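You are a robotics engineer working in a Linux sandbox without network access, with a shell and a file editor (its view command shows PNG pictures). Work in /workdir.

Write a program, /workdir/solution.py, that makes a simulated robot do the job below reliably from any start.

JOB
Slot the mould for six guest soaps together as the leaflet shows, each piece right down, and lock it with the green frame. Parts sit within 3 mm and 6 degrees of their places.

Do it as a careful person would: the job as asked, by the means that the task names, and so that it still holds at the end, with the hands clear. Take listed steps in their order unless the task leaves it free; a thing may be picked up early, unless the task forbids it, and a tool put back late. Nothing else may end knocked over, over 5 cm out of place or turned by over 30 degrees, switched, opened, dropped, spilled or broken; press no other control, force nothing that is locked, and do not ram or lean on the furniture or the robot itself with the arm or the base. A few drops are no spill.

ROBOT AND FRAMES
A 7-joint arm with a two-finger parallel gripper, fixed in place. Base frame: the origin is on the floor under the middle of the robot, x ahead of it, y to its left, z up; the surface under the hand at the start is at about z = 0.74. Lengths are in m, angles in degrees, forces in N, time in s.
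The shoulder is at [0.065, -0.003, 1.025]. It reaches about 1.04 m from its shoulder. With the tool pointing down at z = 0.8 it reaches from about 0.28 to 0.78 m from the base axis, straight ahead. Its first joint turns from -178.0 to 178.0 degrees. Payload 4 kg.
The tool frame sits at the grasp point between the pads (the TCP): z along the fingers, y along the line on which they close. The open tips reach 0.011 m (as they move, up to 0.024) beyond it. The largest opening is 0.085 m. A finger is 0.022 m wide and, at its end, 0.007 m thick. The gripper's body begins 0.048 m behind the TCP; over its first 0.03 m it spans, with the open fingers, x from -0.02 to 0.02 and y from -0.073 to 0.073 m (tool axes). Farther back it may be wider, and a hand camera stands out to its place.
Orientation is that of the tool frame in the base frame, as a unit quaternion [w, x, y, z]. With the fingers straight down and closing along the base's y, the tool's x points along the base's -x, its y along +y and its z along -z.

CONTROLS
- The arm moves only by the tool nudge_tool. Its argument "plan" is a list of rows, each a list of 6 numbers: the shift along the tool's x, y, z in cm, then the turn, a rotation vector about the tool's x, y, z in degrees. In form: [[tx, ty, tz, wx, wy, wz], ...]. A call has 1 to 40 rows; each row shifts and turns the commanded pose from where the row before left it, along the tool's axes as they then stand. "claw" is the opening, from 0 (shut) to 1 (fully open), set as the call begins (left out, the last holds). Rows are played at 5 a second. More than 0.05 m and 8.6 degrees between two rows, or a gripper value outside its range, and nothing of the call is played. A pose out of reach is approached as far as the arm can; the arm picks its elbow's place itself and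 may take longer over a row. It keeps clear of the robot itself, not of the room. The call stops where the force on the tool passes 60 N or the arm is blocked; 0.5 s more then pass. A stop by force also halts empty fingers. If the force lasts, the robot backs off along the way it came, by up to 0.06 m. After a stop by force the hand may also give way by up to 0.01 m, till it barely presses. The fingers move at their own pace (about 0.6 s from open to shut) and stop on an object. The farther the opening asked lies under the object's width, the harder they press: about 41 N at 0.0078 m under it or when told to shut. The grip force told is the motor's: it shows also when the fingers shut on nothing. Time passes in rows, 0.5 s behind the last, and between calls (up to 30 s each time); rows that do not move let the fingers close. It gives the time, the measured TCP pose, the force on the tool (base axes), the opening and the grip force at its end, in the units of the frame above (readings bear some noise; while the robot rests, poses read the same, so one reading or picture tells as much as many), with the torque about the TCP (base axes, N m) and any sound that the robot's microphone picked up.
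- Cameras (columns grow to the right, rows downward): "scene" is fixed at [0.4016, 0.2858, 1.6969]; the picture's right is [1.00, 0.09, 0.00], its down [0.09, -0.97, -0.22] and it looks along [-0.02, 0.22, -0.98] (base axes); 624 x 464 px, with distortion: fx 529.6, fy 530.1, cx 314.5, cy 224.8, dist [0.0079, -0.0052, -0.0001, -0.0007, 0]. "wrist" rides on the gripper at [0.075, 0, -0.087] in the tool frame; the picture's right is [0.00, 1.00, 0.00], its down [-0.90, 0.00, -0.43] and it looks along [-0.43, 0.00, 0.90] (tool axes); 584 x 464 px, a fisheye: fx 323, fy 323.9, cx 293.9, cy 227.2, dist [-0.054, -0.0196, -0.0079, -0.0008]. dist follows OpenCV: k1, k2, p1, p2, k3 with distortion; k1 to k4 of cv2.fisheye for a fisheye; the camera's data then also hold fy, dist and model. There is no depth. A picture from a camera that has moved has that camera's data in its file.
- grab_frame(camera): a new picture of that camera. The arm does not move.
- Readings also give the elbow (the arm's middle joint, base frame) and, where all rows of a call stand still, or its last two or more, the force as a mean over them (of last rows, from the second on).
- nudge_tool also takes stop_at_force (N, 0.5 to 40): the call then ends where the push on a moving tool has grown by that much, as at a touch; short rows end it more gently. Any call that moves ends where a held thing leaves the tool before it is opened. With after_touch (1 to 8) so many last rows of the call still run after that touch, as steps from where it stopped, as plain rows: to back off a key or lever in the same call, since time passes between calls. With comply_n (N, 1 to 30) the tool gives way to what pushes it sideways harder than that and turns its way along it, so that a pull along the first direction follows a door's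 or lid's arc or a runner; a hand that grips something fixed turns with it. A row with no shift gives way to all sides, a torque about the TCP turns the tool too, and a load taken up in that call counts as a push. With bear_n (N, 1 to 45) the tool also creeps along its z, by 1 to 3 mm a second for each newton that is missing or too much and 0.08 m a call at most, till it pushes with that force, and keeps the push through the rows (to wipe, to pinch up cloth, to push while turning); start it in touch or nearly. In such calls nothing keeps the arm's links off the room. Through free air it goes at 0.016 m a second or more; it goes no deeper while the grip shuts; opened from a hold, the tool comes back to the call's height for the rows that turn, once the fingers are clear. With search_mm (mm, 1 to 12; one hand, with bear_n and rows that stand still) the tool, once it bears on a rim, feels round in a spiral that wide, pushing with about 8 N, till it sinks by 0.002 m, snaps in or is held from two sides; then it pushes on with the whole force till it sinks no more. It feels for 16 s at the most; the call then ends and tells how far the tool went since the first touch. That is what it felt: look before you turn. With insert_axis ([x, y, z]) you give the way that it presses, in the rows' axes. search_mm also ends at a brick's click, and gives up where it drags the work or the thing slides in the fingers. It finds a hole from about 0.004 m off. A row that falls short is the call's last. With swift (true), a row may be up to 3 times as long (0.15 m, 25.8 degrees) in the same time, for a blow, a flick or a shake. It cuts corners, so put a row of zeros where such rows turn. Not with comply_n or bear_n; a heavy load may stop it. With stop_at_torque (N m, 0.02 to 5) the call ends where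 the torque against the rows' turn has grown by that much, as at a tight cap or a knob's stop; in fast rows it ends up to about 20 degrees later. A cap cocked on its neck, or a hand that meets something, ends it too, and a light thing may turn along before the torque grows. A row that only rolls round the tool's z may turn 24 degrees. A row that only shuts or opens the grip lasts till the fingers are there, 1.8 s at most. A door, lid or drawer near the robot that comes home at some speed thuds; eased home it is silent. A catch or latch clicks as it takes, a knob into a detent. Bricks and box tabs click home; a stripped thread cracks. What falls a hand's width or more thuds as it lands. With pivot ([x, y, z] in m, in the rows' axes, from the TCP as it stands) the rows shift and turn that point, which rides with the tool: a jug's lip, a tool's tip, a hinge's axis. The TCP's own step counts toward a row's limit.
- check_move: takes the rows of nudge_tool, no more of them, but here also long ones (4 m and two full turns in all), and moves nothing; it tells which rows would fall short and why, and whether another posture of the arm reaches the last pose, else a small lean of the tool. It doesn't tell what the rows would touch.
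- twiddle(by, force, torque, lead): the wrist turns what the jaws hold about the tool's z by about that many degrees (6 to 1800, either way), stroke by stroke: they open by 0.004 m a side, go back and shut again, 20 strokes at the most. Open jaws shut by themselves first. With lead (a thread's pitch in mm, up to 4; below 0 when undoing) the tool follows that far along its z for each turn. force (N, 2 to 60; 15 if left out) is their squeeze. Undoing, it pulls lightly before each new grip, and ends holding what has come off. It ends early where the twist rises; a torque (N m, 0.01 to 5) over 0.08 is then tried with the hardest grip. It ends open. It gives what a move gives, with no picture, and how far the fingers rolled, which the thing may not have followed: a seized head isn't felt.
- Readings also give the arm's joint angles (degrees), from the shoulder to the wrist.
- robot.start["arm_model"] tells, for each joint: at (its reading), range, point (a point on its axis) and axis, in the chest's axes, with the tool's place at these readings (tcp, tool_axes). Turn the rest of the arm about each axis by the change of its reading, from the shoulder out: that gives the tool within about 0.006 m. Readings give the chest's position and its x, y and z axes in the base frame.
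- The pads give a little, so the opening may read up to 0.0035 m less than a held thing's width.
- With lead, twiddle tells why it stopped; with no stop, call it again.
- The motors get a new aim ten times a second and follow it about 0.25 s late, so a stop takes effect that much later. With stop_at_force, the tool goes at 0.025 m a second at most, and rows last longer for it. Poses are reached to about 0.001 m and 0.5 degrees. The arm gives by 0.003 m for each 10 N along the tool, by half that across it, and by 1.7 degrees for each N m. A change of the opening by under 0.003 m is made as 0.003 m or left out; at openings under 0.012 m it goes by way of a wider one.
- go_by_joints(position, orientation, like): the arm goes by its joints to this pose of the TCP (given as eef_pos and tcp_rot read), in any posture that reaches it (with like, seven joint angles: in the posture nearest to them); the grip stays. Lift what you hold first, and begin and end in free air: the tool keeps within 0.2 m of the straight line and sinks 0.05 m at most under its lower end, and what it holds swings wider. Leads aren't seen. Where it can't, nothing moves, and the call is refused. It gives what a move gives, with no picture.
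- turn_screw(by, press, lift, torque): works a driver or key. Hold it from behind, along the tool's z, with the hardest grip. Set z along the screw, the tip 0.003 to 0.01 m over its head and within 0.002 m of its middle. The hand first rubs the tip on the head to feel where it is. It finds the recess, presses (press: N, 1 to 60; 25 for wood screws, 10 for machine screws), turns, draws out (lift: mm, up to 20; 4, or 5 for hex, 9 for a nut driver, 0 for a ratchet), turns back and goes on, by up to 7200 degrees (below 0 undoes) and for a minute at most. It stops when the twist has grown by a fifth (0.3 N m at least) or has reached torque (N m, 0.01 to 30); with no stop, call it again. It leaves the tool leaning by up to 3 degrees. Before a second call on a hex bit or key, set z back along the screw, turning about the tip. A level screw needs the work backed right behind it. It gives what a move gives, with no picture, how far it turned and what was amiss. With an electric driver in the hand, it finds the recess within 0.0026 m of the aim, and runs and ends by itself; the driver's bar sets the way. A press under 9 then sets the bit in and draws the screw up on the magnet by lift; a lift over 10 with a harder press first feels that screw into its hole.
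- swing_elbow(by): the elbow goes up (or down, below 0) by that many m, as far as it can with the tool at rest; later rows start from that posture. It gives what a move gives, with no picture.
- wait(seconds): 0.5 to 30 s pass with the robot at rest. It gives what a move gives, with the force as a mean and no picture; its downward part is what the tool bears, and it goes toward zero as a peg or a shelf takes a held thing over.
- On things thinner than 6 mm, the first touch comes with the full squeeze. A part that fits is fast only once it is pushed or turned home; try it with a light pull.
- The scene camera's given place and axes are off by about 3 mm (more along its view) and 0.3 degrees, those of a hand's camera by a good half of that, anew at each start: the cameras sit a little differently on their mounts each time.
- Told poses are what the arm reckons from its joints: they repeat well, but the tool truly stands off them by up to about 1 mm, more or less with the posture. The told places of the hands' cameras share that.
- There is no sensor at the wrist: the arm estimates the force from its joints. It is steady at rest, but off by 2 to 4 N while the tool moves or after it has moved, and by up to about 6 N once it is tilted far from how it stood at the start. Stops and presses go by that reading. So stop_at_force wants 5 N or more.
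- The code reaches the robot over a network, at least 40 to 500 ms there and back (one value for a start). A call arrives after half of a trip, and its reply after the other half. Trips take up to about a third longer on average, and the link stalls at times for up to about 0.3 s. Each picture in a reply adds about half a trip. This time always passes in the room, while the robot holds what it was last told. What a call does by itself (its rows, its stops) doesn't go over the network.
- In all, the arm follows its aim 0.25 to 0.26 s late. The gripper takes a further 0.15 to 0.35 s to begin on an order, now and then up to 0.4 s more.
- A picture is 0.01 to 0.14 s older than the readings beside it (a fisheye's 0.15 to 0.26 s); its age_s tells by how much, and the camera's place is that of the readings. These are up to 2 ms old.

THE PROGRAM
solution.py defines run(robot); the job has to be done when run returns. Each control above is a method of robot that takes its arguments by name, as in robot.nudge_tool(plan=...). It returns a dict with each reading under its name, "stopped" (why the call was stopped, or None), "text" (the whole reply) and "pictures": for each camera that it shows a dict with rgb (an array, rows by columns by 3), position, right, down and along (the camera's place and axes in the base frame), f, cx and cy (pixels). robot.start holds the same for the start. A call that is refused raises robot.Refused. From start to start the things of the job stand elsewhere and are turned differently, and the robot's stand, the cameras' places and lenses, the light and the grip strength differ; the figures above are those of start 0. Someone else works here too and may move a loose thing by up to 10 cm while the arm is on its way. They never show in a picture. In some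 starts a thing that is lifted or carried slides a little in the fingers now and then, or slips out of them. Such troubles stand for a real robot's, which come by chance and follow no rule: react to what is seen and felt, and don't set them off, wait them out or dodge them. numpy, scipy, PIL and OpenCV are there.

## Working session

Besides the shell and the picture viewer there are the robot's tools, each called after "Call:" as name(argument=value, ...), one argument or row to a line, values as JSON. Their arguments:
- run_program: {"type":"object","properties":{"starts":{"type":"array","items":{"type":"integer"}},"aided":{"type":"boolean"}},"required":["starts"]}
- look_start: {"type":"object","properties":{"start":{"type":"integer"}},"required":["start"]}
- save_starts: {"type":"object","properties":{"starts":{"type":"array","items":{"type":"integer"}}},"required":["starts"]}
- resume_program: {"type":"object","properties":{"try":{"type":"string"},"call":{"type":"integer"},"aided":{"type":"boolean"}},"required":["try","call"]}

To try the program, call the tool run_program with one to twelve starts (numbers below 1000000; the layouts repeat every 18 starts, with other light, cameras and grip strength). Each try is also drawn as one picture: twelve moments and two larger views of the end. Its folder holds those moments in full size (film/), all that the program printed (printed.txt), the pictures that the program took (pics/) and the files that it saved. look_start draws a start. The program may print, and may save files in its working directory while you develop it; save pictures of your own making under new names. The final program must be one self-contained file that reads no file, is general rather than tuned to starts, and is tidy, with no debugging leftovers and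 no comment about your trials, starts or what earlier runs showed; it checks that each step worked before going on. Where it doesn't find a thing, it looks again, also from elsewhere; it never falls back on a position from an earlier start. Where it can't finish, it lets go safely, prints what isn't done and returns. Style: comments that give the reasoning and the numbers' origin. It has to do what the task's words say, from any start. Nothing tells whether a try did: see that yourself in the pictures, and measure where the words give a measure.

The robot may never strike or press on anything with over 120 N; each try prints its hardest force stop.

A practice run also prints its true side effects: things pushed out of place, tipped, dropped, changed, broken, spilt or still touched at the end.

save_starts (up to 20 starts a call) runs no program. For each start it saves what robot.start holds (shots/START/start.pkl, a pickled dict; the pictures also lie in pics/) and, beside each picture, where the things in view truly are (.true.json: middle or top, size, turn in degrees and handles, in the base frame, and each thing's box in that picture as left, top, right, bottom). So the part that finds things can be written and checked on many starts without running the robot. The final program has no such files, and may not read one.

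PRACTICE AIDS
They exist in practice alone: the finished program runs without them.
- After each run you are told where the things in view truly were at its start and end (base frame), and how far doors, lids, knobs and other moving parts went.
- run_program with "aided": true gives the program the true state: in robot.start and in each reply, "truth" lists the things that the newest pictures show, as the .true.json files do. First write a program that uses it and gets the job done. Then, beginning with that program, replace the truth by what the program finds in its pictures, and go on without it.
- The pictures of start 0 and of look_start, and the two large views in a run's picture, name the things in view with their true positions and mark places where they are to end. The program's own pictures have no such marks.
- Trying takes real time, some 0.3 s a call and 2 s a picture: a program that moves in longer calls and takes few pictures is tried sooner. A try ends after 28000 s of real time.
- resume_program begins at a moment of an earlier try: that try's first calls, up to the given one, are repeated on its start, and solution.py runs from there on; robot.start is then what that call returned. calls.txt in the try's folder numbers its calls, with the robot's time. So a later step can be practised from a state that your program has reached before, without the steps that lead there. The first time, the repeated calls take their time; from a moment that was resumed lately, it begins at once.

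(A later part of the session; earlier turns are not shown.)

```bash
cd /workdir; sed -n 1,700p solution.py
```

```text
"""Slot the soap mould together in the leaflet's order and lock it with the green frame.

The order is: the two sides into the base's grooves, the two red ends and the two short dividers into
the sides' grooves, the long divider across the short ones, and the frame down onto the sides' ledges.

Every part is a model made of boxes. Colours tell roughly where a part is; fitting its edges to the hand
camera's pictures then tells it to a few tenths of a millimetre. A held piece is fitted in the same
picture as the mould, so errors of arm and camera cancel and a slide in the fingers shows.

Nothing is taken on trust: each step is checked by a picture, and the next one is chosen from what is
then known. A piece that has fallen is searched for, stood in its rack again and fitted anew.

Lengths are in m and angles in degrees unless noted. The parts' sizes and hues are measured from
pictures; the hand's and the arm's figures are those of the robot's description.
"""
from collections import namedtuple
from functools import lru_cache
from itertools import chain, islice, product

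import cv2
import numpy as np
from scipy.optimize import least_squares
from scipy.spatial import cKDTree
from scipy.spatial.transform import Rotation

MM = 0.001
DEG = np.pi / 180
TABLE_Z = 0.74


# ---------------------------------------------------------------- poses

def pose(x=0.0, y=0.0, z=0.0, yaw=0.0, pitch=0.0, roll=0.0):
    """A 4x4 pose from metres and degrees."""
    angles = np.array([yaw, pitch, roll]) * DEG
    (ca, cb, cc), (sa, sb, sc) = np.cos(angles), np.sin(angles)
    return np.array([[ca * cb, ca * sb * sc - sa * cc, ca * sb * cc + sa * sc, x],
                     [sa * cb, sa * sb * sc + ca * cc, sa * sb * cc - ca * sc, y],
                     [-sb, cb * sc, cb * cc, z],
                     [0, 0, 0, 1]])


def twist(v):
    """A 4x4 pose from a shift and a rotation vector."""
    T = np.eye(4)
    T[:3, :3] = Rotation.from_rotvec(v[3:]).as_matrix()
    T[:3, 3] = v[:3]
    return T


def gap(A, B):
    """Shift and rotation vector that lead from pose A to pose B, in A's axes."""
    D = inv(A) @ B
    return np.r_[D[:3, 3], Rotation.from_matrix(D[:3, :3]).as_rotvec()]


def inv(T):
    return np.linalg.inv(T)


def apply(T, points):
    return points @ T[:3, :3].T + T[:3, 3]


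def heading(T):
    return np.degrees(np.arctan2(T[1, 0], T[0, 0]))


def wrap(degrees):
    return (degrees + 180.0) % 360.0 - 180.0


def raised(T, dz):
    return pose(z=dz) @ T


def level(T, z):
    return pose(T[0, 3], T[1, 3], z, yaw=heading(T))


def apart(a, b):
    """The distance of two points in plan."""
    return np.linalg.norm(a[:2] - b[:2])


def angle(a, b):
    return np.degrees(np.arctan2(np.linalg.norm(np.cross(a, b)), np.dot(a, b)))


def spread(x, y, z, roll, pitch, yaw):
    """Standard deviations of a pose, given in mm and degrees."""
    return np.array([x * MM, y * MM, z * MM, roll * DEG, pitch * DEG, yaw * DEG])


# ---------------------------------------------------------------- the parts

def inside(points, boxes, margin=0.0):
    return ((points[:, None] > boxes[:, 0] - margin) & (points[:, None] < boxes[:, 1] + margin)).all(2).any(1)


def first_hit(eye, rays, boxes):
    """At what multiple of its length each ray from the eye enters a box; infinite if it misses them all."""
    rays = np.where(np.abs(rays) < 1e-9, 1e-9, rays)[:, None]
    a = (boxes[:, 0] + 0.02 * MM - eye) / rays
    b = (boxes[:, 1] - 0.02 * MM - eye) / rays
    enter, leave = np.minimum(a, b).max(2), np.maximum(a, b).min(2)
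    return np.where((enter < leave) & (leave > 0), enter, np.inf).min(1)


class Shape:
    """A union of boxes (x0, x1, y0, y1, z0, z1 in mm), with points strewn along its outer edges.

    The origin lies in the middle of the underside; x runs along the part, z points up.
    """

    def __init__(self, name, hue, boxes):
        self.name, self.hue = name, hue
        self.boxes = np.sort(np.reshape(boxes, (-1, 3, 2)), axis=2).transpose(0, 2, 1) * MM
        self.low, self.high = self.boxes[:, 0].min(0), self.boxes[:, 1].max(0)
        self.hull, self.middle = np.array([[self.low, self.high]]), (self.low + self.high) / 2
        self.corners = np.array([[[box[i, 0], box[j, 1], box[k, 2]] for i, j, k in np.ndindex(2, 2, 2)]
                                 for box in self.boxes])
        points, ways, outs = [], [], []
        for low, high in self.boxes:
            for along in range(3):
                b, c = np.eye(3)[(along + 1) % 3], np.eye(3)[(along + 2) % 3]
                length = high[along] - low[along]
                # Short edges get closer points: they alone fix a plate along its length.
                count = int(np.clip(length / (1.0 * MM), 2, max(8, length / (3.0 * MM))))
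                margin = min(1.0 * MM, 0.35 * length)
                steps = np.linspace(margin, length - margin, count)[:, None] * np.eye(3)[along]
                for corner in (0 * b, b, c, b + c):
                    line = low + corner * (high - low) + steps
                    # Round an outer edge, exactly one of the four quarters is solid.
                    solid = sum(inside(line + (i * b + j * c) * 0.05 * MM, self.boxes).astype(int)
                                for i in (1, -1) for j in (1, -1))
                    points.append(line[solid == 1])
                    ways += [np.eye(3)[along]] * len(points[-1])
                    outs += [2 * corner - b - c] * len(points[-1])
        self.points, self.ways, self.outs = np.vstack(points), np.array(ways), np.array(outs)

    def lowest(self, place):
        return apply(place, self.corners)[..., 2].min()

    def holds(self, points, margin=0.0):
        """Which points lie within the shape, or within margin of it."""
        found = inside(points, self.hull, margin)
        found[found] = inside(points[found], self.boxes, margin)
        return found

    def hit(self, place, eye, rays):
        """At what multiple of its length each ray of the room meets the shape standing at this place."""
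        eye, rays = apply(inv(place), eye), rays @ place[:3, :3]
        found = first_hit(eye, rays, self.hull)
        found[found < np.inf] = first_hit(eye, rays[found < np.inf], self.boxes)
        return found


def clash(a, place_a, b, place_b, margin):
    """Whether two shapes come within margin of each other: then an edge of one passes through the other."""
    between = inv(place_b) @ place_a
    corners = apply(between, a.corners)
    if not ((corners.max(1) > b.low - margin) & (corners.min(1) < b.high + margin)).all(1).any():
        return False
    return b.holds(apply(between, a.points), margin).any() or a.holds(apply(inv(between), b.points), margin).any()


def both(make):
    return make(1) + make(-1)


def rails(half_length, channels):
    return [(-half_length, half_length, y + s * half, y + s * (half + 5), 6, 18)
            for y, half in channels for s in (1, -1)]


# Hues are log(red / green) and log(blue / green), which shade and exposure hardly change.
BLUE, BROWN, TAN = (-0.20, 0.13), (0.37, -0.32), (0.26, -0.49)
RED, WHITE, GREEN = (0.72, -0.27), (0.03, -0.07), (-0.46, -0.32)

BASE = Shape("base", BROWN, [(-109.8, 109.8, -67.8, 67.8, 0, 8), (-100.8, 100.8, -41.8, 41.8, 8, 16)]
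             + both(lambda s: [(-109.8, 109.8, s * 51.1, s * 67.8, 8, 16),
                               (s * 100.8, s * 109.8, -51.1, 51.1, 8, 16)]))
SIDE = Shape("side", TAN, [(-99.8, 99.8, -3.85, 0.85, 0, 55), (-99.8, 99.8, -8.9, -3.85, 39, 45),
                           (-26.3, 26.3, 0.85, 3.85, 0, 55)]
             + both(lambda s: [(s * 31.7, s * 84.3, 0.85, 3.85, 0, 55),
                               (s * 93.7, s * 99.8, 0.85, 3.85, 0, 55)]))
END = Shape("end", RED, [(-44.7, 44.7, -3.8, 3.8, 0, 47)])
SHORT = Shape("short divider", WHITE, [(-44.7, 44.7, -1.95, 1.95, 0, 23)]
              + both(lambda s: [(s * 2.7, s * 44.7, -1.95, 1.95, 23, 47)]))
LONG = Shape("long divider", WHITE, [(-84.2, 84.2, -1.95, 1.95, 24.5, 47), (-26.2, 26.2, -1.95, 1.95, 0, 24.5)]
             + both(lambda s: [(s * 31.7, s * 84.2, -1.95, 1.95, 0, 24.5)]))
FRAME = Shape("frame", GREEN, both(lambda s: [(-110.7, 110.7, s * 51.5, s * 60.8, 0, 12),
                                              (s * 101.1, s * 110.7, -51.5, 51.5, 0, 12),
                                              (s * 101.1, s * 110.7, -16, 16, 12, 34)]))
LONG_RACK = Shape("rack of the long parts", TAN, [(-80, 80, -60, 60, 0, 6)]
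                  + rails(80, [(-44, 5), (0, 5), (44, 3)]))
SHORT_RACK = Shape("rack of the short parts", TAN, [(-105, 105, -36, 36, 0, 6)]
                   + rails(105, [(-23, 5), (23, 3)]))


def claw(opening):
    return float(np.clip(opening / 0.085, 0, 1))


def finger_reach(opening):
    """How far the tips stand beyond the TCP: 24 mm shut, 11 mm open, on the links' arc."""
    return 0.024 - 0.013 * claw(opening) ** 2


@lru_cache(maxsize=None)
def gripper(opening):
    """The hand at an opening in whole mm, in the tool frame: body, wrist, camera, and the fingers, whose
    links stand farther out step by step, as the hand camera shows them."""
    y, tip = opening / 2, finger_reach(opening * MM) / MM
    knuckle = 58 + 0.36 * y
    steps = [(11, y + 7, 0), (14, y + 17, 20), (20, y + 29, 44), (14, (y + 29 + knuckle) / 2, 60), (20, knuckle, 74)]
    fingers = both(lambda s: [(-x, x, s * y, s * out, -85, tip - back) for x, out, back in steps])
    return Shape("hand", None, [(-20, 20, -45, 45, -65, -48), (-45, 45, -47, 47, -300, -65),
                                (45, 100, -25, 25, -120, -70)] + fingers)


@lru_cache(maxsize=None)
def jaws(opening):
    """The room between the pads, at an opening in whole mm."""
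    return Shape("jaws", None, [(-11, 11, -opening / 2, opening / 2, -10, finger_reach(opening * MM) / MM)])


@lru_cache(maxsize=None)
def blinkers(opening):
    """Generous boxes round what the hand hides from its camera, at an opening in whole mm."""
    y, tip = opening / 2, finger_reach(opening * MM) / MM + 1.5
    return Shape("hand", None, [(-22, 22, -45, 45, -140, -56), (-38, 38, -45, 45, -140, -67)] + both(lambda s: [
        (-13, 13, s * (y + 0.5), s * (y + 16), tip - 40, tip),
        (-20, 20, s * (y + 3), s * (y + 19), -90, tip - 48),
        (-20, 20, s * (y + 6), s * 75, -90, tip - 53)]))


class Body:
    """A thing with a pose, relative to its parent: another body, HAND, or None for the room."""

    def __init__(self, shape, local, parent=None):
        self.shape, self.local, self.parent = shape, local, parent

    def world(self, tool=None):
        if self.parent is None:
            return self.local
        if self.parent is HAND:
            return tool @ self.local
        return self.parent.world(tool) @ self.local

    def chain(self):
        return [self] + (self.parent.chain() if isinstance(self.parent, Body) else [])

    def held(self):
        return self.chain()[-1].parent is HAND


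HAND = "hand"


# ---------------------------------------------------------------- seeing

# The hand camera's told place in the tool frame; its view leans 25.5 degrees towards the fingers.
CAMERA = pose(0.075, 0, -0.087, pitch=-25.5) @ pose(yaw=90)


def camera_pose(picture):
    T = pose(*picture["position"])
    T[:3, :3] = Rotation.from_matrix(np.c_[picture["right"], picture["down"], picture["along"]]).as_matrix()
    return T


def hues(rgb):
    logs = np.log(rgb + 0.02)
    return logs[..., [0, 2]] - logs[..., 1:2]


class View:
    """One picture with its camera."""

    def __init__(self, picture, told, opening):
        self.lens, self.told, self.opening = picture, told, opening
        self.rgb = np.asarray(picture["rgb"], np.float32) / 255
        self.on_hand = picture.get("model") == "fisheye"
        self.tool = told @ inv(CAMERA) if self.on_hand else None
        # Blur mixes light, not grey levels: only with the gamma undone does an edge stay in its place.
        self.light = cv2.GaussianBlur(self.rgb ** 2.2, (0, 0), 0.6)
        # The table top, by far the largest blue thing, tells the camera's colour cast and exposure.
        colours = self.rgb[::3, ::3][self.rgb[::3, ::3, 2] > 0.3]
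        every = hues(colours)
        blueness = every[:, 1] - every[:, 0]
        table = (blueness > 0.6 * np.percentile(blueness, 90)) & (every[:, 1] > 0)
        self.cast = np.median(every[table], axis=0) - BLUE if table.sum() > 500 else np.zeros(2)
        self.exposure = np.median(colours[table, 1]) if table.sum() > 500 else 0.55

    def project(self, points):
        """Pixels of points given in the camera's axes."""
        lens, k = self.lens, self.lens["dist"]
        x, y, z = points.T
        if self.on_hand:
            r = np.hypot(x, y) + 1e-12
            a = np.arctan2(r, z)
            scale = a * (1 + k[0] * a ** 2 + k[1] * a ** 4 + k[2] * a ** 6 + k[3] * a ** 8) / r
            u, v = x * scale, y * scale
        else:
            x, y = x / np.maximum(z, 1e-3), y / np.maximum(z, 1e-3)
            r2 = np.minimum(x * x + y * y, 2.0)
            scale = 1 + k[0] * r2 + k[1] * r2 ** 2 + k[4] * r2 ** 3
            u = x * scale + 2 * k[2] * x * y + k[3] * (r2 + 2 * x * x)
            v = y * scale + 2 * k[3] * x * y + k[2] * (r2 + 2 * y * y)
        return np.c_[lens["f"] * u + lens["cx"], lens["fy"] * v + lens["cy"]]

    def rays(self, pixels):
        """Unit rays of pixels in the camera's axes; the lens bends them alike all round its centre."""
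        centre = np.array([self.lens["cx"], self.lens["cy"]])
        angles = np.linspace(0, 62 if self.on_hand else 45, 99) * DEG
        radii = self.project(np.c_[np.sin(angles), 0 * angles, np.cos(angles)])[:, 0] - centre[0]
        out = (pixels - centre) * [1, self.lens["f"] / self.lens["fy"]]
        radius = np.linalg.norm(out, axis=1) + 1e-9
        off_axis = np.interp(radius, radii, angles)
        return np.c_[out * (np.sin(off_axis) / radius)[:, None], np.cos(off_axis)]

    def covers(self, points, pixels):
        """Which points fall within the picture; the fisheye's round field ends at about 57 degrees."""
        rows, columns = self.rgb.shape[:2]
        ahead = points[:, 2] > np.cos(57 * DEG) * np.linalg.norm(points, axis=1)
        return ahead & (pixels > 3).all(1) & (pixels < [columns - 4, rows - 4]).all(1)

    def focus(self):
        """The point of the table's plane that the middle of the picture shows."""
        eye, along = self.told[:3, 3], self.told[:3, 2]
        return eye + along * (TABLE_Z - eye[2]) / min(along[2], -0.3)

    def likeness(self, rgb, hue, width):
        """How near these colours are to a hue, from 0 to 1."""
        return np.exp(-0.5 * ((hues(rgb) - self.cast - hue) ** 2).sum(-1) / width ** 2)

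    def edges(self, outline, radius):
        """Offsets along the outline's normals, in quarter pixels, and at each the slope of the light and
        the contrast in grey levels. An edge with another hue on its inner side counts for less."""
        steps = np.arange(-radius - 2, radius + 2.01, 0.25)
< truncated lines 343-457 >
...off.
            every = np.vstack([o.pixels for o in found])
            tree = cKDTree(every)
            for o in found:
                distance, other = tree.query(o.pixels, k=12, distance_upper_bound=5)
                steps = every[np.minimum(other, len(every) - 1)] - o.pixels[:, None]
                across = np.abs(np.einsum("nkj,nj->nk", steps, o.normals))
                along = np.sqrt(np.maximum((steps ** 2).sum(2) - across ** 2, 0))
                crowded = ((distance < 5) & (across > 0.5) & (across < 3) & (along > 1.5)).any(1)
                o.weight = o.weight * np.where(crowded, 0.5 if o.body.held() else 0.1, 1)
        return found

    def fit(self, views, free, radii=(4, 3, 2, 1.5, 1.5), mount=None, slack=None):
        """Move the free bodies till their edges lie on those of the pictures.

        free maps a body to its spread, or to (spread, expected pose). With mount, the hand camera's
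        seat is fitted too; with slack, each picture may have been taken that far from where it is told.
        """
        bodies = list(free)
        sigma = [free[b][0] if isinstance(free[b], tuple) else free[b] for b in bodies]
        expected = [free[b][1] if isinstance(free[b], tuple) else b.local for b in bodies]
        fixed = np.full(6, 1e-9)
        sigma += [fixed if mount is None else mount] + [fixed if slack is None else slack] * len(views)
        # Blur makes a body look a little fatter or thinner. That must not pass for its being nearer or
        # farther, so each body has a swell as a further unknown.
        stiffness = np.r_[np.concatenate(sigma), np.full(len(bodies), 0.15 * MM)] ** -2.0
        slips = np.zeros((len(views), 6))
        seat = 6 * len(bodies)
        for radius in radii:
            off = np.concatenate([gap(e, b.local) for e, b in zip(expected, bodies)]
                                 + [self.mount * (mount is not None), slips.ravel(), np.zeros(len(bodies))])
            normal, pull = np.diag(stiffness), -stiffness * off
            for n, view in enumerate(views):
                shift = view.tool @ twist(slips[n]) @ inv(view.tool) if view.on_hand else np.eye(4)
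                camera = shift @ self.camera(view)
                for o in self.outlines(view, camera, bodies):
                    movers = [b for b in o.body.chain() if b in free]
                    if not movers:
                        continue
                    offset, sure = view.nearest_edges(o, radius)
                    # Edge places are good to about half a pixel; faint and far-off ones count less.
                    weight = o.weight * sure ** 2 / (1 + (offset / (0.3 * radius)) ** 2) / 0.5 ** 2
                    J = np.zeros((len(offset), len(off)))
                    for b in movers:
                        at = 6 * bodies.index(b)
                        J[:, at:at + 6] = o.jacobian(inv(camera) @ b.world(view.tool))
                    J[:, bodies.index(movers[0]) - len(bodies)] = o.swell
                    if view.on_hand:
                        J[:, seat:seat + 6] = -o.jacobian(np.eye(4))
                        J[:, seat + 6 * n + 6:seat + 6 * n + 12] = -o.jacobian(inv(CAMERA))
                    normal += J.T @ (J * weight[:, None])
                    pull += J.T @ (weight * offset)
            step = np.linalg.solve(normal, pull)
            step = step[:-len(bodies)].reshape(-1, 6)
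            for b, s in zip(bodies, step):
                b.local = b.local @ twist(s)
            self.mount = self.mount + step[len(bodies)]
            slips += step[len(bodies) + 1:]
        return slips

    def match(self, view, bodies, ways=(0, 1)):
        """The share of these bodies' edges that the picture shows within a pixel.

        A thing that was shifted along its length still matches with its long edges, so the edges that
        run along two of its axes are counted apart and the worse share is told.
        """
        hits, due = np.zeros(2), np.zeros(2)
        for o in self.outlines(view, self.camera(view), bodies):
            if o.body in bodies:
                offset, sure = view.nearest_edges(o, 2)
                hit = (np.abs(offset) < 1) * sure
                kinds = o.ways[:, ways] * (o.weight * np.where(o.inner, 0.25 + 0.75 * sure, 1))[:, None]
                hits, due = hits + hit @ kinds, due + kinds.sum(0)
        overall = hits.sum() / max(due.sum(), 10)
        return ((hits + 2 * overall) / (due + 2)).min()

    def ends(self, view, plate):
        """The share of the edges across a plate that the picture shows; a few chance hits count for little.
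        They alone tell where it is along its length, but are so short that match hardly heeds them."""
        hits = [np.zeros(4)]
        for o in self.outlines(view, self.camera(view), [plate]):
            offset, sure = view.nearest_edges(o, 2)
            hits.append(((np.abs(offset) < 1) * sure)[o.ways[:, 1] == 1])
        return np.concatenate(hits).mean()

    def search(self, view, body, limits):
        """Try all poses of a body (with what it carries) within limits, in three of its six ways."""
        camera = self.camera(view)
        mine = [o for o in self.outlines(view, camera, [body]) if body in o.body.chain()]
        if not mine:
            return
        ways = np.flatnonzero(limits)
        J = np.vstack([o.jacobian(inv(camera) @ body.world(view.tool))[:, ways] for o in mine])
        # Edges across the body are few, but they alone tell where it is along its length.
        weight = np.concatenate([o.weight * (2 - o.ways[:, 0]) for o in mine])
        radius = int(np.clip((np.abs(J) @ limits[ways]).max(), 4, 60))
        found = [view.edges(o, radius) for o in mine]
        steps = found[0][0]
        merit = weight[:, None] * np.vstack([(0.3 + np.tanh(contrast / 15)) * own for _, _, contrast, own in found])
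        # The grid is so fine that most points move by 1.5 pixels at the most from node to node.
        counts = np.clip(np.percentile(np.abs(J), 97, axis=0) * limits[ways] / 1.5, 1, 16).astype(int)
        grid = np.stack(np.meshgrid(*[np.linspace(-1, 1, 2 * c + 1) for c in counts]), -1).reshape(-1, len(ways))
        # Among poses that look alike, the one nearest to the present one wins.
        score = -np.linalg.norm(grid, axis=1)
        grid = (grid * limits[ways]).astype(np.float32)
        for j, m in zip(J.astype(np.float32), merit):
            score += m[np.clip(np.rint((grid @ j - steps[0]) * 4).astype(int), 0, len(steps) - 1)]
        body.local = body.local @ twist(np.eye(6)[:, ways] @ grid[score.argmax()])

    def sag(self, view, plate):
        """How much lower a held plate hangs than believed, by how thick it looks; good to about 2 mm."""
        camera = self.camera(view)
        place = inv(camera) @ plate.world(view.tool)
        for o in self.outlines(view, camera, []):
            offset, sure = view.nearest_edges(o, 3)
            x, y, z = apply(inv(place), o.points).T
            # The two long edges of its top face, from the fingers to the end under the camera.
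            top = (o.ways[:, 0] == 1) & (z > plate.shape.high[2] - 0.1 * MM) & (x * inv(place)[0, 3] > 0)
            rims = [top & (y * side > 1.5 * MM) & (sure > 0.5) for side in (1, -1)]
            if plate.shape is not FRAME and min(rim.sum() for rim in rims) > 3:
                excess, gain = (sum(np.median(v[rim]) for rim in rims) for v in (offset, o.pull @ place[:3, 2]))
                return -excess / gain
        return 0.0

    def chart(self, view, grid, hue, z):
        """How like a hue the picture is at the nodes of a level grid."""
        seen = apply(inv(self.camera(view)), np.c_[grid.reshape(-1, 2), np.full(grid.size // 2, z)])
        pixels = view.project(seen)
        pixels = np.where(view.covers(seen, pixels)[:, None], pixels, -9).reshape(grid.shape)
        return cv2.remap(view.likeness(view.rgb, hue, 0.13).astype(np.float32), pixels.astype(np.float32), None,
                         cv2.INTER_LINEAR)

    def sweep(self, view, body, middle):
        """The two flat poses, up to 0.6 m from a point, at which the picture's colours look most like the
        body with all it carries. A slant view shows its walls too, so it is drawn as seen at that point."""
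        eye, grid = self.camera(view)[:3, 3], plan_grid(middle)
        flat = pose(*body.local[:2, 3], yaw=heading(body.local))
        layers = {}
        for part in self.bodies:
            if body in part.chain():
                layers.setdefault(part.shape.hue, []).extend(apply(inv(flat) @ part.world(), part.shape.corners))
        heights = [np.mean(boxes, axis=(0, 1))[2] for boxes in layers.values()]
        charts = [self.chart(view, grid, hue, z) for hue, z in zip(layers, heights)]
        best, yaws = np.full(grid.shape[:2], -np.inf), np.zeros(grid.shape[:2])
        for yaw in range(0, 360, 6):
            score = 0
            for chart, boxes, z in zip(charts, layers.values(), heights):
                rays = apply(pose(*middle[:2], yaw=yaw), np.array(boxes)) - eye
                mask = stencil((eye + rays * (z - eye[2]) / rays[..., 2:] - middle)[..., :2])
                # The hue counts for a pose inside the outline, and against it in a band 12 mm wide round it.
                band = cv2.dilate(mask, cv2.getStructuringElement(cv2.MORPH_ELLIPSE, (9, 9))) - mask
                score = score + cv2.filter2D(chart, -1, mask / mask.sum() - band / band.sum()) / len(charts)
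            yaws[score > best] = yaw
            best = np.maximum(best, score)
        found = []
        for _ in range(2):
            at = np.unravel_index(best.argmax(), best.shape)
            found.append((best[at], pose(*grid[at], yaw=yaws[at]) @ inv(flat) @ body.local))
            best[np.linalg.norm(grid - grid[at], axis=2) < 0.04] = -np.inf
        return found


class Traces:
    """What a view says of a piece that has gone astray, for every second pixel.

    evidence is 1 where the colour is the piece's although something else should be seen, -1 where it is
    the colour that should be seen, and 0 where that cannot be told. depth is the way to what should be seen.
    """

    def __init__(self, scene, view, hue):
        self.view, self.camera = view, scene.camera(view)
        rgb = cv2.GaussianBlur(view.rgb, (0, 0), 1.0)[::2, ::2]
        size = rgb.shape[:2]
        pixels = 2.0 * np.indices(size)[::-1].reshape(2, -1).T
        rays = view.rays(pixels)
        self.rays = rays @ self.camera[:3, :3].T
        depth, due = np.full(len(rays), np.inf), np.tile(BLUE, (len(rays), 1))
        for shape, place in scene.screens(view):
            hit = shape.hit(place, self.camera[:3, 3], self.rays)
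            due[hit < depth] = shape.hue or hue
            depth = np.minimum(depth, hit)
        seen = hues(rgb).reshape(-1, 2) - view.cast
        own, other = np.linalg.norm(seen - hue, axis=1), np.linalg.norm(seen - due, axis=1)
        # Dark pixels have no hue to speak of, and next to a known thing of the same hue nothing is sure.
        unsure = cv2.dilate(np.uint8((due == hue).all(1)).reshape(size), np.ones((5, 5))).ravel() > 0
        brightness = rgb.max(2).ravel() / view.exposure
        most = 1.0 * (own < 0.2) * (brightness > 0.35) * ~unsure
        # The gloss on the dark base looks just like a white piece in the shade.
        most[(due == BROWN).all(1) & (brightness < 1) & (hue == WHITE)] *= 0.1
        self.evidence = (np.clip((other - own) / 0.12, -1, most) * view.covers(rays, pixels)).reshape(size)
        self.depth = depth.reshape(size)

    def patches(self, shape):
        """The middles of the patches that may be this shape, largest first; they are taken as 2 cm high."""
        count, labels = cv2.connectedComponents(
            cv2.morphologyEx(np.uint8(self.evidence > 0.5), cv2.MORPH_OPEN, np.ones((2, 2))))
        eye, found = self.camera[:3, 3], []
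        for label in range(1, count):
            rays = self.rays[labels.ravel() == label]
            way = (TABLE_Z + 0.02 - eye[2]) / min(rays[:, 2].mean(), -0.2)
            found.append((len(rays) * (2 * way / self.view.lens["f"]) ** 2, eye + way * rays.mean(0)))
        most = 3 * np.sort(shape.high - shape.low)[1:].prod()
        return [middle for size, middle in sorted(found, key=lambda f: -f[0]) if 100 * MM ** 2 < size < most]

    def explained(self, shape, near, turns, middles, margin):
        """For many poses: the solid angle of the evidence round a place that the shape's hull covers."""
        eye, half = self.camera[:3, 3], shape.high - shape.middle + margin
        index = np.flatnonzero(self.evidence > 0.5)
        index = index[np.linalg.norm(np.cross(self.rays[index], near - eye), axis=1) < 2 * half[0]]
        stride = len(index) // 100 + 1
        enter, leave = 0, self.depth.flat[index[::stride]] + 2 * MM
        for axes, size in zip(turns.transpose(2, 0, 1), half):
            slopes = axes @ self.rays[index[::stride]].T
            centre, reach = (axes * (middles - eye)).sum(1, keepdims=True) / slopes, size / np.abs(slopes)
            enter, leave = np.maximum(enter, centre - reach), np.minimum(leave, centre + reach)
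        return (enter < leave).sum(1) * stride * (2 / self.view.lens["f"]) ** 2

    def refuted(self, shape, points, turns, middles):
        """For many poses: the solid angle of the shape that would show where it doesn't, from points in it."""
        seen = apply(inv(self.camera), (points @ turns.transpose(0, 2, 1) + middles[:, None]).reshape(-1, 3))
        column, row = np.clip(np.rint(self.view.project(seen) / 2).astype(int), 0, np.flip(self.depth.shape) - 1).T
        # What a known thing hides says next to nothing.
        hidden = np.linalg.norm(seen, axis=1) > self.depth[row, column] + 2 * MM
        against = np.where(hidden, 0.01, np.maximum(-self.evidence[row, column], 0)).reshape(len(turns), -1).mean(1)
        sight = np.einsum("nij,ni->nj", turns, middles - self.camera[:3, 3])
        sizes = shape.boxes[:, 1] - shape.boxes[:, 0]
        faces = (sizes.prod(1)[:, None] / sizes).sum(0)
        return against * (np.abs(sight) @ faces) / np.linalg.norm(sight, axis=1) ** 3


def hunt(traces, shape, near, rng):
    """The pose, turned any way, at which a shape near this place best covers its traces in all views.

    Random poses are bred: the best twentieth of each round is copied with ever smaller changes.
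    """
    points = rng.uniform(shape.low, shape.high, (2000, 3))
    points = points[shape.holds(points)][:120] - shape.middle
    corners = shape.corners.reshape(-1, 3) - shape.middle
    count = 1000
    turns = Rotation.from_quat(rng.normal(size=(count, 4))).as_matrix()
    middles = near + rng.normal(size=(count, 3)) * [0.02, 0.02, 0.03]
    # The patch may be just one end of it, since a side hardly shows against a rack of the same wood.
    middles[::2] -= np.einsum("nij,nj->ni", turns, rng.choice(points, count))[::2]
    for scale in np.geomspace(1, 0.07, 28):
```

```bash
cd /workdir; grep -n "def \|^class " solution.py
```

```text
33:def pose(x=0.0, y=0.0, z=0.0, yaw=0.0, pitch=0.0, roll=0.0):
43:def twist(v):
51:def gap(A, B):
57:def inv(T):
61:def apply(T, points):
65:def heading(T):
69:def wrap(degrees):
73:def raised(T, dz):
77:def level(T, z):
81:def apart(a, b):
86:def angle(a, b):
90:def spread(x, y, z, roll, pitch, yaw):
97:def inside(points, boxes, margin=0.0):
101:def first_hit(eye, rays, boxes):
110:class Shape:
116:    def __init__(self, name, hue, boxes):
142:    def lowest(self, place):
145:    def holds(self, points, margin=0.0):
151:    def hit(self, place, eye, rays):
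159:def clash(a, place_a, b, place_b, margin):
168:def both(make):
172:def rails(half_length, channels):
202:def claw(opening):
206:def finger_reach(opening):
212:def gripper(opening):
224:def jaws(opening):
230:def blinkers(opening):
239:class Body:
242:    def __init__(self, shape, local, parent=None):
245:    def world(self, tool=None):
252:    def chain(self):
255:    def held(self):
268:def camera_pose(picture):
274:def hues(rgb):
279:class View:
282:    def __init__(self, picture, told, opening):
297:    def project(self, points):
314:    def rays(self, pixels):
324:    def covers(self, points, pixels):
330:    def focus(self):
335:    def likeness(self, rgb, hue, width):
339:    def edges(self, outline, radius):
355:    def nearest_edges(self, outline, radius):
369:class Outline:
372:    def __init__(self, body, index, view, camera):
399:    def jacobian(self, frame):
408:def plan_grid(middle):
413:def stencil(outlines):
421:class Scene:
424:    def __init__(self):
428:    def camera(self, view):
431:    def present(self, view):
434:    def screens(self, view):
439:    def visible(self, view, camera, points):
447:    def outlines(self, view, camera, bodies):
469:    def fit(self, views, free, radii=(4, 3, 2, 1.5, 1.5), mount=None, slack=None):
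517:    def match(self, view, bodies, ways=(0, 1)):
533:    def ends(self, view, plate):
542:    def search(self, view, body, limits):
566:    def sag(self, view, plate):
581:    def chart(self, view, grid, hue, z):
589:    def sweep(self, view, body, middle):
619:class Traces:
626:    def __init__(self, scene, view, hue):
649:    def patches(self, shape):
661:    def explained(self, shape, near, turns, middles, margin):
674:    def refuted(self, shape, points, turns, middles):
687:def hunt(traces, shape, near, rng):
723:class Dropped(Exception):
727:class Arm:
730:    def __init__(self, robot):
744:    def tool(self):
754:    def opening(self):
758:    def upthrust(self):
761:    def check_hold(self):
766:    def camera_at(self, picture):
778:    def look(self, camera="wrist"):
790:    def wrist(self, T):
793:    def spare(self, T):
797:    def swivel(self, T):
802:    def joints(self, T):
812:    def forward(self, joints):
818:    def within_reach(self, T):
824:    def aloft(self, T):
827:    def manages(self, T):
839:    def play(self, rows, **options):
859:    def move(self, *poses, step=0.04, turn=7.0, **options):
873:    def grip(self, opening):
877:    def trim(self):
886:    def halfway(self, joints):
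891:        def posture(angles):
896:    def swing(self, joints, splits=3):
910:    def straighten(self):
914:    def reach_round(self, goal, **options):
924:    def travel(self, goal, pivot=np.eye(4), **options):
970:class Unfinished(Exception):
974:def report(body, mishap):
978:def within(A, B, limits):
982:class Workplace:
989:    def __init__(self, robot):
1003:    def family(self, body):
1006:    def others(self, body):
1009:    def clear(self, shape, place, others, margin=GAP):
1012:    def sides(self):
1015:    def free_seats(self, shape):
1021:    def tipped(self, piece):
1026:    def sits(self, piece, seat):
1032:    def beliefs(self, body):
1041:    def follow_side(self, view, side):
1053:    def shows(self, view, body, least):
1063:    def settle(self, view, body, reach=6, turn=2.5, least=0.5):
1077:    def align(self, view, piece, places):
1091:    def overhead(self, T, height=0.16, turn=0):
1096:    def look_round(self, T, height=0.16):
1104:    def survey(self):
1114:    def in_range(self, point):
1117:    def sightings(self, body):
1130:    def find(self, body):
1142:    def calibrate(self):
1155:    def take_stock(self, rack):
1165:    def audit(self, views, fresh=None):
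1182:    def lose(self, piece):
1190:    def make_out(self, piece, guesses, views, least):
1209:    def recheck(self, views, spot):
1217:    def locate(self):
1244:    def regain(self, piece):
1269:class Fit:
1278:    def __init__(self, grips, thickness, half, rims, lead, guide=None, marks=(), lean=0, release=-1.5,
1301:def holds(shape, most=15):
1312:def stations(half):
1320:def face_grasps(shape, edge=0, leans=(0, 20, -20, 40, -40, 55, -55)):
1343:def top_grasps(shape, **options):
1351:def edge_grasps(shape, leans=(0,), overs=(0, -1), rooms=(14, 7)):
1363:def frame_grasps():
1375:def lying(shape, up):
1383:def laid(shape, grasp):
1395:class Planner(Workplace):
1398:    def strain(self, T):
1402:    def easily_reached(self, spot):
1405:    def seat_strain(self, shape, place, hold):
1408:    def plan(self, shape):
1420:    def easiest_hold(self, piece):
1421:        def cost(hold, lean):
1426:    def out_of_reach(self, place):
1431:    def room(self, shape, place, others):
1439:    def nearer_way(self):
1452:    def hand_fits(self, T, opening, others, backs=(0,)):
1458:    def workable(self, piece, place, grasps):
1471:    def rests(self, piece, place):
1482:    def shelves(self, piece):
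1501:    def accounted_for(self, view, grid):
1510:    def clearances(self):
1525:    def bare_places(self, piece, stances, table, avoid=()):
1547:    def routes(self, piece, avoid, misses):
1553:        def some(grasps):
1573:    def way_back(self, piece, avoid, misses):
1583:    def way_out(self, piece):
1623:class Moved(Exception):
1627:def hovering(half, offset, heights):
1634:class Job(Planner):
1635:    def __init__(self, robot):
1644:    def in_hand(self):
1647:    def spot(self, view, piece):
1664:    def close_on(self, piece, hold):
1681:    def let_go(self, opening=OPEN):
1685:    def take(self, piece, in_hand, width):
1691:    def pick(self, piece, hold):
1700:    def watch_held(self, view, slides=None):
1712:    def follow_slide(self, view, slides):
1717:        def merit():
1739:    def set_down(self, place, opening=OPEN):
1758:    def unhand(self):
1763:    def put_back(self):
1769:    def stand_up(self, side):
1781:    def take_out(self):
1789:    def rescue(self, piece, avoid=()):
1819:    def slide(self, piece):
1836:    def clear_up(self):
1857:    def bring_near(self):
1874:    def drift(self, piece, seat):
1888:    def insert(self, piece, seat):
1902:        def tool_at(heights, offset=(0, 0, 0), by=slice(None)):
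1906:        def ends_seen(clear=False):
1966:    def place(self, piece, seat):
1981:    def fit_next(self, shape):
1999:    def step(self):
2018:    def prepare(self):
2026:    def assemble(self):
2038:    def withdraw(self):
2051:def run(robot):
```

```bash
cd /workdir; sed -n 340,460p solution.py; cat dev/t52.py; cat dev/t38.py
```

```text
        """Offsets along the outline's normals, in quarter pixels, and at each the slope of the light and
        the contrast in grey levels. An edge with another hue on its inner side counts for less."""
        steps = np.arange(-radius - 2, radius + 2.01, 0.25)
        across = outline.pixels[:, None] + steps[:, None] * outline.normals[:, None]
        along = np.c_[-outline.normals[:, 1], outline.normals[:, 0]][:, None]
        light = np.maximum(np.mean([cv2.remap(self.light, (across + side * along).astype(np.float32), None,
                                              cv2.INTER_CUBIC, borderMode=cv2.BORDER_REPLICATE)
                                    for side in (-1, 0, 1)], axis=0), 0)
        grey = light ** (1 / 2.2)
        slope = np.linalg.norm(light[:, 9:-3] - light[:, 3:-9], axis=2)
        contrast = 255 * np.linalg.norm(grey[:, 9:-3] - grey[:, 3:-9], axis=2) / 1.5
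        like = self.likeness(grey, outline.body.shape.hue, 0.2)
        own = np.where(outline.inner[:, None], np.minimum(like[:, :-12], like[:, 12:]), like[:, :-12])
        return steps[6:-6], slope, contrast, 0.15 + 0.85 * own

    def nearest_edges(self, outline, radius):
        """For each point: the offset in pixels to the most likely edge, and how sure that edge is (0 to 1)."""
        steps, slope, contrast, own = self.edges(outline, radius)
        peak = np.zeros(slope.shape, bool)
        peak[:, 2:-2] = (slope[:, 2:-2] >= slope[:, 1:-3]) & (slope[:, 2:-2] > slope[:, 3:-1])
        merit = peak * contrast * own * np.exp(-0.5 * (steps / radius) ** 2)
        row, best = np.arange(len(merit)), np.clip(merit.argmax(1), 2, len(steps) - 3)
        a, b, c = slope[row, best - 2], slope[row, best], slope[row, best + 2]
        offset = steps[best] + 0.5 * np.clip(0.5 * (a - c) / np.minimum(a - 2 * b + c, -1e-9), -1, 1)
        # Grain alone gives a contrast of about 2 grey levels.
        sure = np.clip((contrast[row, best] - 2) / 8, 0, 1) * np.minimum(2 * own[row, best], 1)
        return offset, sure * (merit.max(1) > 0)


class Outline:
    """The edge points of one body that a view should show."""

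    def __init__(self, body, index, view, camera):
        self.body, self.ways = body, body.shape.ways[index]
        place = inv(camera) @ body.world(view.tool)
        self.points = apply(place, body.shape.points[index])
        self.pixels = view.project(self.points)
        slopes = np.stack([(view.project(self.points + 1e-6 * e) - self.pixels) / 1e-6 for e in np.eye(3)], 2)
        tangents = np.einsum("nij,nj->ni", slopes, self.ways @ place[:3, :3].T)
        length = np.linalg.norm(tangents, axis=1) + 1e-9
        self.normals = np.c_[-tangents[:, 1], tangents[:, 0]] / length[:, None]
        self.pull = np.einsum("ni,nij->nj", self.normals, slopes)
        # Normals point away from the body; swell is how many pixels an edge moves as the body grows.
        swell = (self.pull * (body.shape.outs[index] @ place[:3, :3].T)).sum(1)
        sign = np.where(swell < 0, -1, 1)[:, None]
        self.normals, self.pull, self.swell = self.normals * sign, self.pull * sign, np.abs(swell)
        # An inner edge has a face of the body in view on either side, and often hardly any contrast.
        sight = (inv(place)[:3, 3] - body.shape.points[index]) * body.shape.outs[index]
        self.inner = (sight > 0.1 * np.linalg.norm(sight, axis=1)[:, None]).sum(1) == 2
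        # An edge seen end-on tells nothing, and one on the underside is blurred by its own shadow.
        self.weight = np.clip(length / np.linalg.norm(self.pull, axis=1) / 0.5, 0, 1) ** 2
        if not body.held():
            heights = apply(body.world(), body.shape.points[index])[:, 2] - body.shape.lowest(body.world())
            self.weight *= np.where(heights < 1.5 * MM, 0.2, 1)
        # The camera lies in the plane of a held plate, so only edges across the plate tell how it has slid.
        self.blind = np.zeros((len(index), 6), bool)
        if body.held() and body.shape is not FRAME:
            self.blind[:, [0, 2, 4]] = self.ways[:, 1:2] == 0

    def jacobian(self, frame):
        """Pixels that the points move along their normals per twist of a frame (given in camera axes)."""
        pull = self.pull @ frame[:3, :3]
        return np.c_[pull, np.cross(apply(inv(frame), self.points), pull)] * ~self.blind


CELL = 3 * MM


def plan_grid(middle):
    steps = np.arange(-0.6, 0.6, CELL)
    return np.stack(np.meshgrid(middle[0] + steps, middle[1] + steps), -1)


def stencil(outlines):
    """Convex outlines, filled in on a small grid round their origin."""
    mask = np.zeros((119, 119), np.float32)
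    for corners in outlines:
        cv2.fillConvexPoly(mask, cv2.convexHull(np.int32((corners / CELL + 59) * 16)), 1, shift=4)
    return mask


class Scene:
    """What is known of the things, and the fitting of their edges to pictures."""

    def __init__(self):
        self.bodies = []
        self.mount = np.zeros(6)

    def camera(self, view):
        return view.told @ twist(self.mount) if view.on_hand else view.told

    def present(self, view):
        return [b for b in self.bodies if view.on_hand or not b.held()]

    def screens(self, view):
        """The shapes that can hide something in a view, with their places."""
        hand = [(blinkers(round(view.opening / MM)), view.tool)] if view.on_hand else []
        return [(b.shape, b.world(view.tool)) for b in self.present(view)] + hand

    def visible(self, view, camera, points):
        """Which points of the room are in the picture and behind neither the hand nor a known thing."""
        seen, eye = apply(inv(camera), points), camera[:3, 3]
        index = np.flatnonzero(view.covers(seen, view.project(seen)))
        for shape, place in self.screens(view):
            index = index[shape.hit(place, eye, points[index] - eye) >= 1]
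        return index

    def outlines(self, view, camera, bodies):
        """The outlines of these bodies, of what they carry, and of what is in the hand."""
        found = []
        for body in self.present(view):
            if not body.held() and not any(b in bodies for b in body.chain()):
                continue
            index = self.visible(view, camera, apply(body.world(view.tool), body.shape.points))
            if len(index):
                found.append(Outline(body, index, view, camera))
        if found:
            # Two edges less than 3 pixels apart merge in the blur and pull each other off.
            every = np.vstack([o.pixels for o in found])
            tree = cKDTree(every)
            for o in found:
exec(open('/workdir/dev/t45.py').read().split("if __name__")[0])
run='043_start3288'; j,truth=fake(run); j.prepare(); V=lambda n,o=.003:load_view(f'/workdir/runs/{run}/pics/{n:03d}_wrist.png',o)
print('mount',mmdeg(j.scene.mount))
j.base.local=pose(.528,.411,j.base.local[2,3],-143); seat_up_to(j,4); j.frame.local=pose(0,-1,.74)
ims=[]
for first,ns in ((273,(280,283,286,291,294,300,304,345,348)),(423,(430,434,437,441,444))):
    v=V(first,.026); piece=min((p for p in j.pieces if p.shape is SHORT and p.parent is None),key=lambda p:apart(p.local[:3,3],v.tool[:3,3])); was=piece.local
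    sh=j.align(v,piece,[was]); print('spot',first,'%.2f'%sh,mmdeg(gap(was,piece.local)),'tool in piece',apply(inv(piece.local),v.tool[:3,3])*1e3); ims.append(overlay(j.scene,v,2)[150:850,330:850]); stock=piece.local
    v=V(ns[0]); seat=pose(.029,0,.016,yaw=90); hold=inv(j.base.local@seat@pose(z=.133-.016-.045))@v.tool; hold[:3,3]=FITS[SHORT].grips[0][:3,3]
    j.take(piece,inv(hold),.003); tips=np.array([[.0447,0,0],[-.0447,0,0]])
    for n in ns:
        v=V(n); clear=n in (280,294,430); j.watch_held(v,spread(3,0,12,0,3,0) if clear else None); ok=j.settle(v,j.base,reach=4,turn=1.5,least=.2)
        ends=apply(inv(j.base.local@seat)@piece.world(v.tool),tips)-tips
        print(n,ok,(ends*1e3).round(1).tolist(),'drift',(j.drift(piece,seat)*1e3).round(1).tolist(),'in hand',mmdeg(gap(inv(hold),j.in_hand)).round(1))
        if n in (286,291,437,441): ims.append(overlay(j.scene,v,2)[150:850,330:850])
    piece.local,piece.parent=stock,None
sheet(ims,3)
exec(open('/workdir/dev/lib.py').read())
from multiprocessing import Pool
say=lambda *a:None
def cases():
    out=[]
    for f in sorted(glob.glob('/workdir/runs/*/snap*.pkl')):
        try: d=pickle.load(open(f,'rb'))
        except Exception: continue
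        if d['tag'] in('spot','stock') and 'told' in d: out.append((f,d['tag']))
    return out
def ends(sc,v,p):
    for o in sc.outlines(v,sc.camera(v),[p]):
        if o.body is p:
            offset,sure=v.nearest_edges(o,2); hit=(np.abs(offset)<1)*sure; y=o.ways[:,1]==1
            return [hit[m].sum()/max(m.sum(),1) for m in (y,y&~o.inner,o.ways[:,0]==0)]+[hit[y].sum()/(y.sum()+4)]
    return [0]*4
def old(sc,v,p,tag):
    sc.search(v,p,spread(6,2,0,0,0,.7) if tag=='stock' else spread(5,3,0,0,0,1)); sc.fit([v],{p:IN_RACK}); return sc.match(v,[p])
def new(sc,v,p,tag,alongs=(0,-4,4,-8,8),pen=0.003,lim=2):
    place,tries=p.local,[]
    for a in alongs:
        p.local=place@pose(x=a*MM); sc.search(v,p,spread(lim,3,0,0,0,1)); sc.fit([v],{p:IN_RACK})
        tries.append((sc.match(v,[p]),abs(gap(place,p.local)[0])/MM,p.local,ends(sc,v,p)))
    return tries
def ev(c):
    f,tag=c; run=f.split('/')[-2]; sc,v=unsnap(f); T,_,_=world(int(run.split('start')[1])%18); out=[]
    ps=[b for b in sc.bodies if b.parent is None and b.shape in(SIDE,END,SHORT,LONG)]
    if not ps: return []
    if tag=='spot': ps=[min(ps,key=lambda p:apart(p.local[:3,3],v.tool[:3,3]))]
    else: ps=[p for p in ps if apart(p.local[:3,3],v.tool[:3,3])<.11]
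    for p in ps:
        q=min((q for q in T.pieces if q.shape is p.shape),key=lambda q:apart(q.local[:3,3],p.local[:3,3]))
        ref=p.local; e0=apply(inv(q.local),ref[:3,3])
        if np.linalg.norm(e0)>2.5*MM or ref[2,2]<.99: continue
        for off in (0,-2,2,-6,6):
            start=(level(ref,.746) if tag=='stock' else ref)@pose(x=off*MM,y=.5*MM)
            p.local=start; m=old(sc,v,p,tag); eo=gap(ref,p.local)[0]*1e3
            p.local=start; t=new(sc,v,p,tag)
            out.append((run,f[-7:-4],tag,p.shape.name,off,m,eo,[(a,b,gap(ref,P)[0]*1e3,e) for a,b,P,e in t]))
        p.local=ref
    return out
if __name__=='__main__':
    C=cases(); print(len(C)); sys.stdout.flush()
    R=sum(Pool(2).map(ev,C,2),[]); pickle.dump(R,open('/tmp/t38.pkl','wb')); print(len(R))
```

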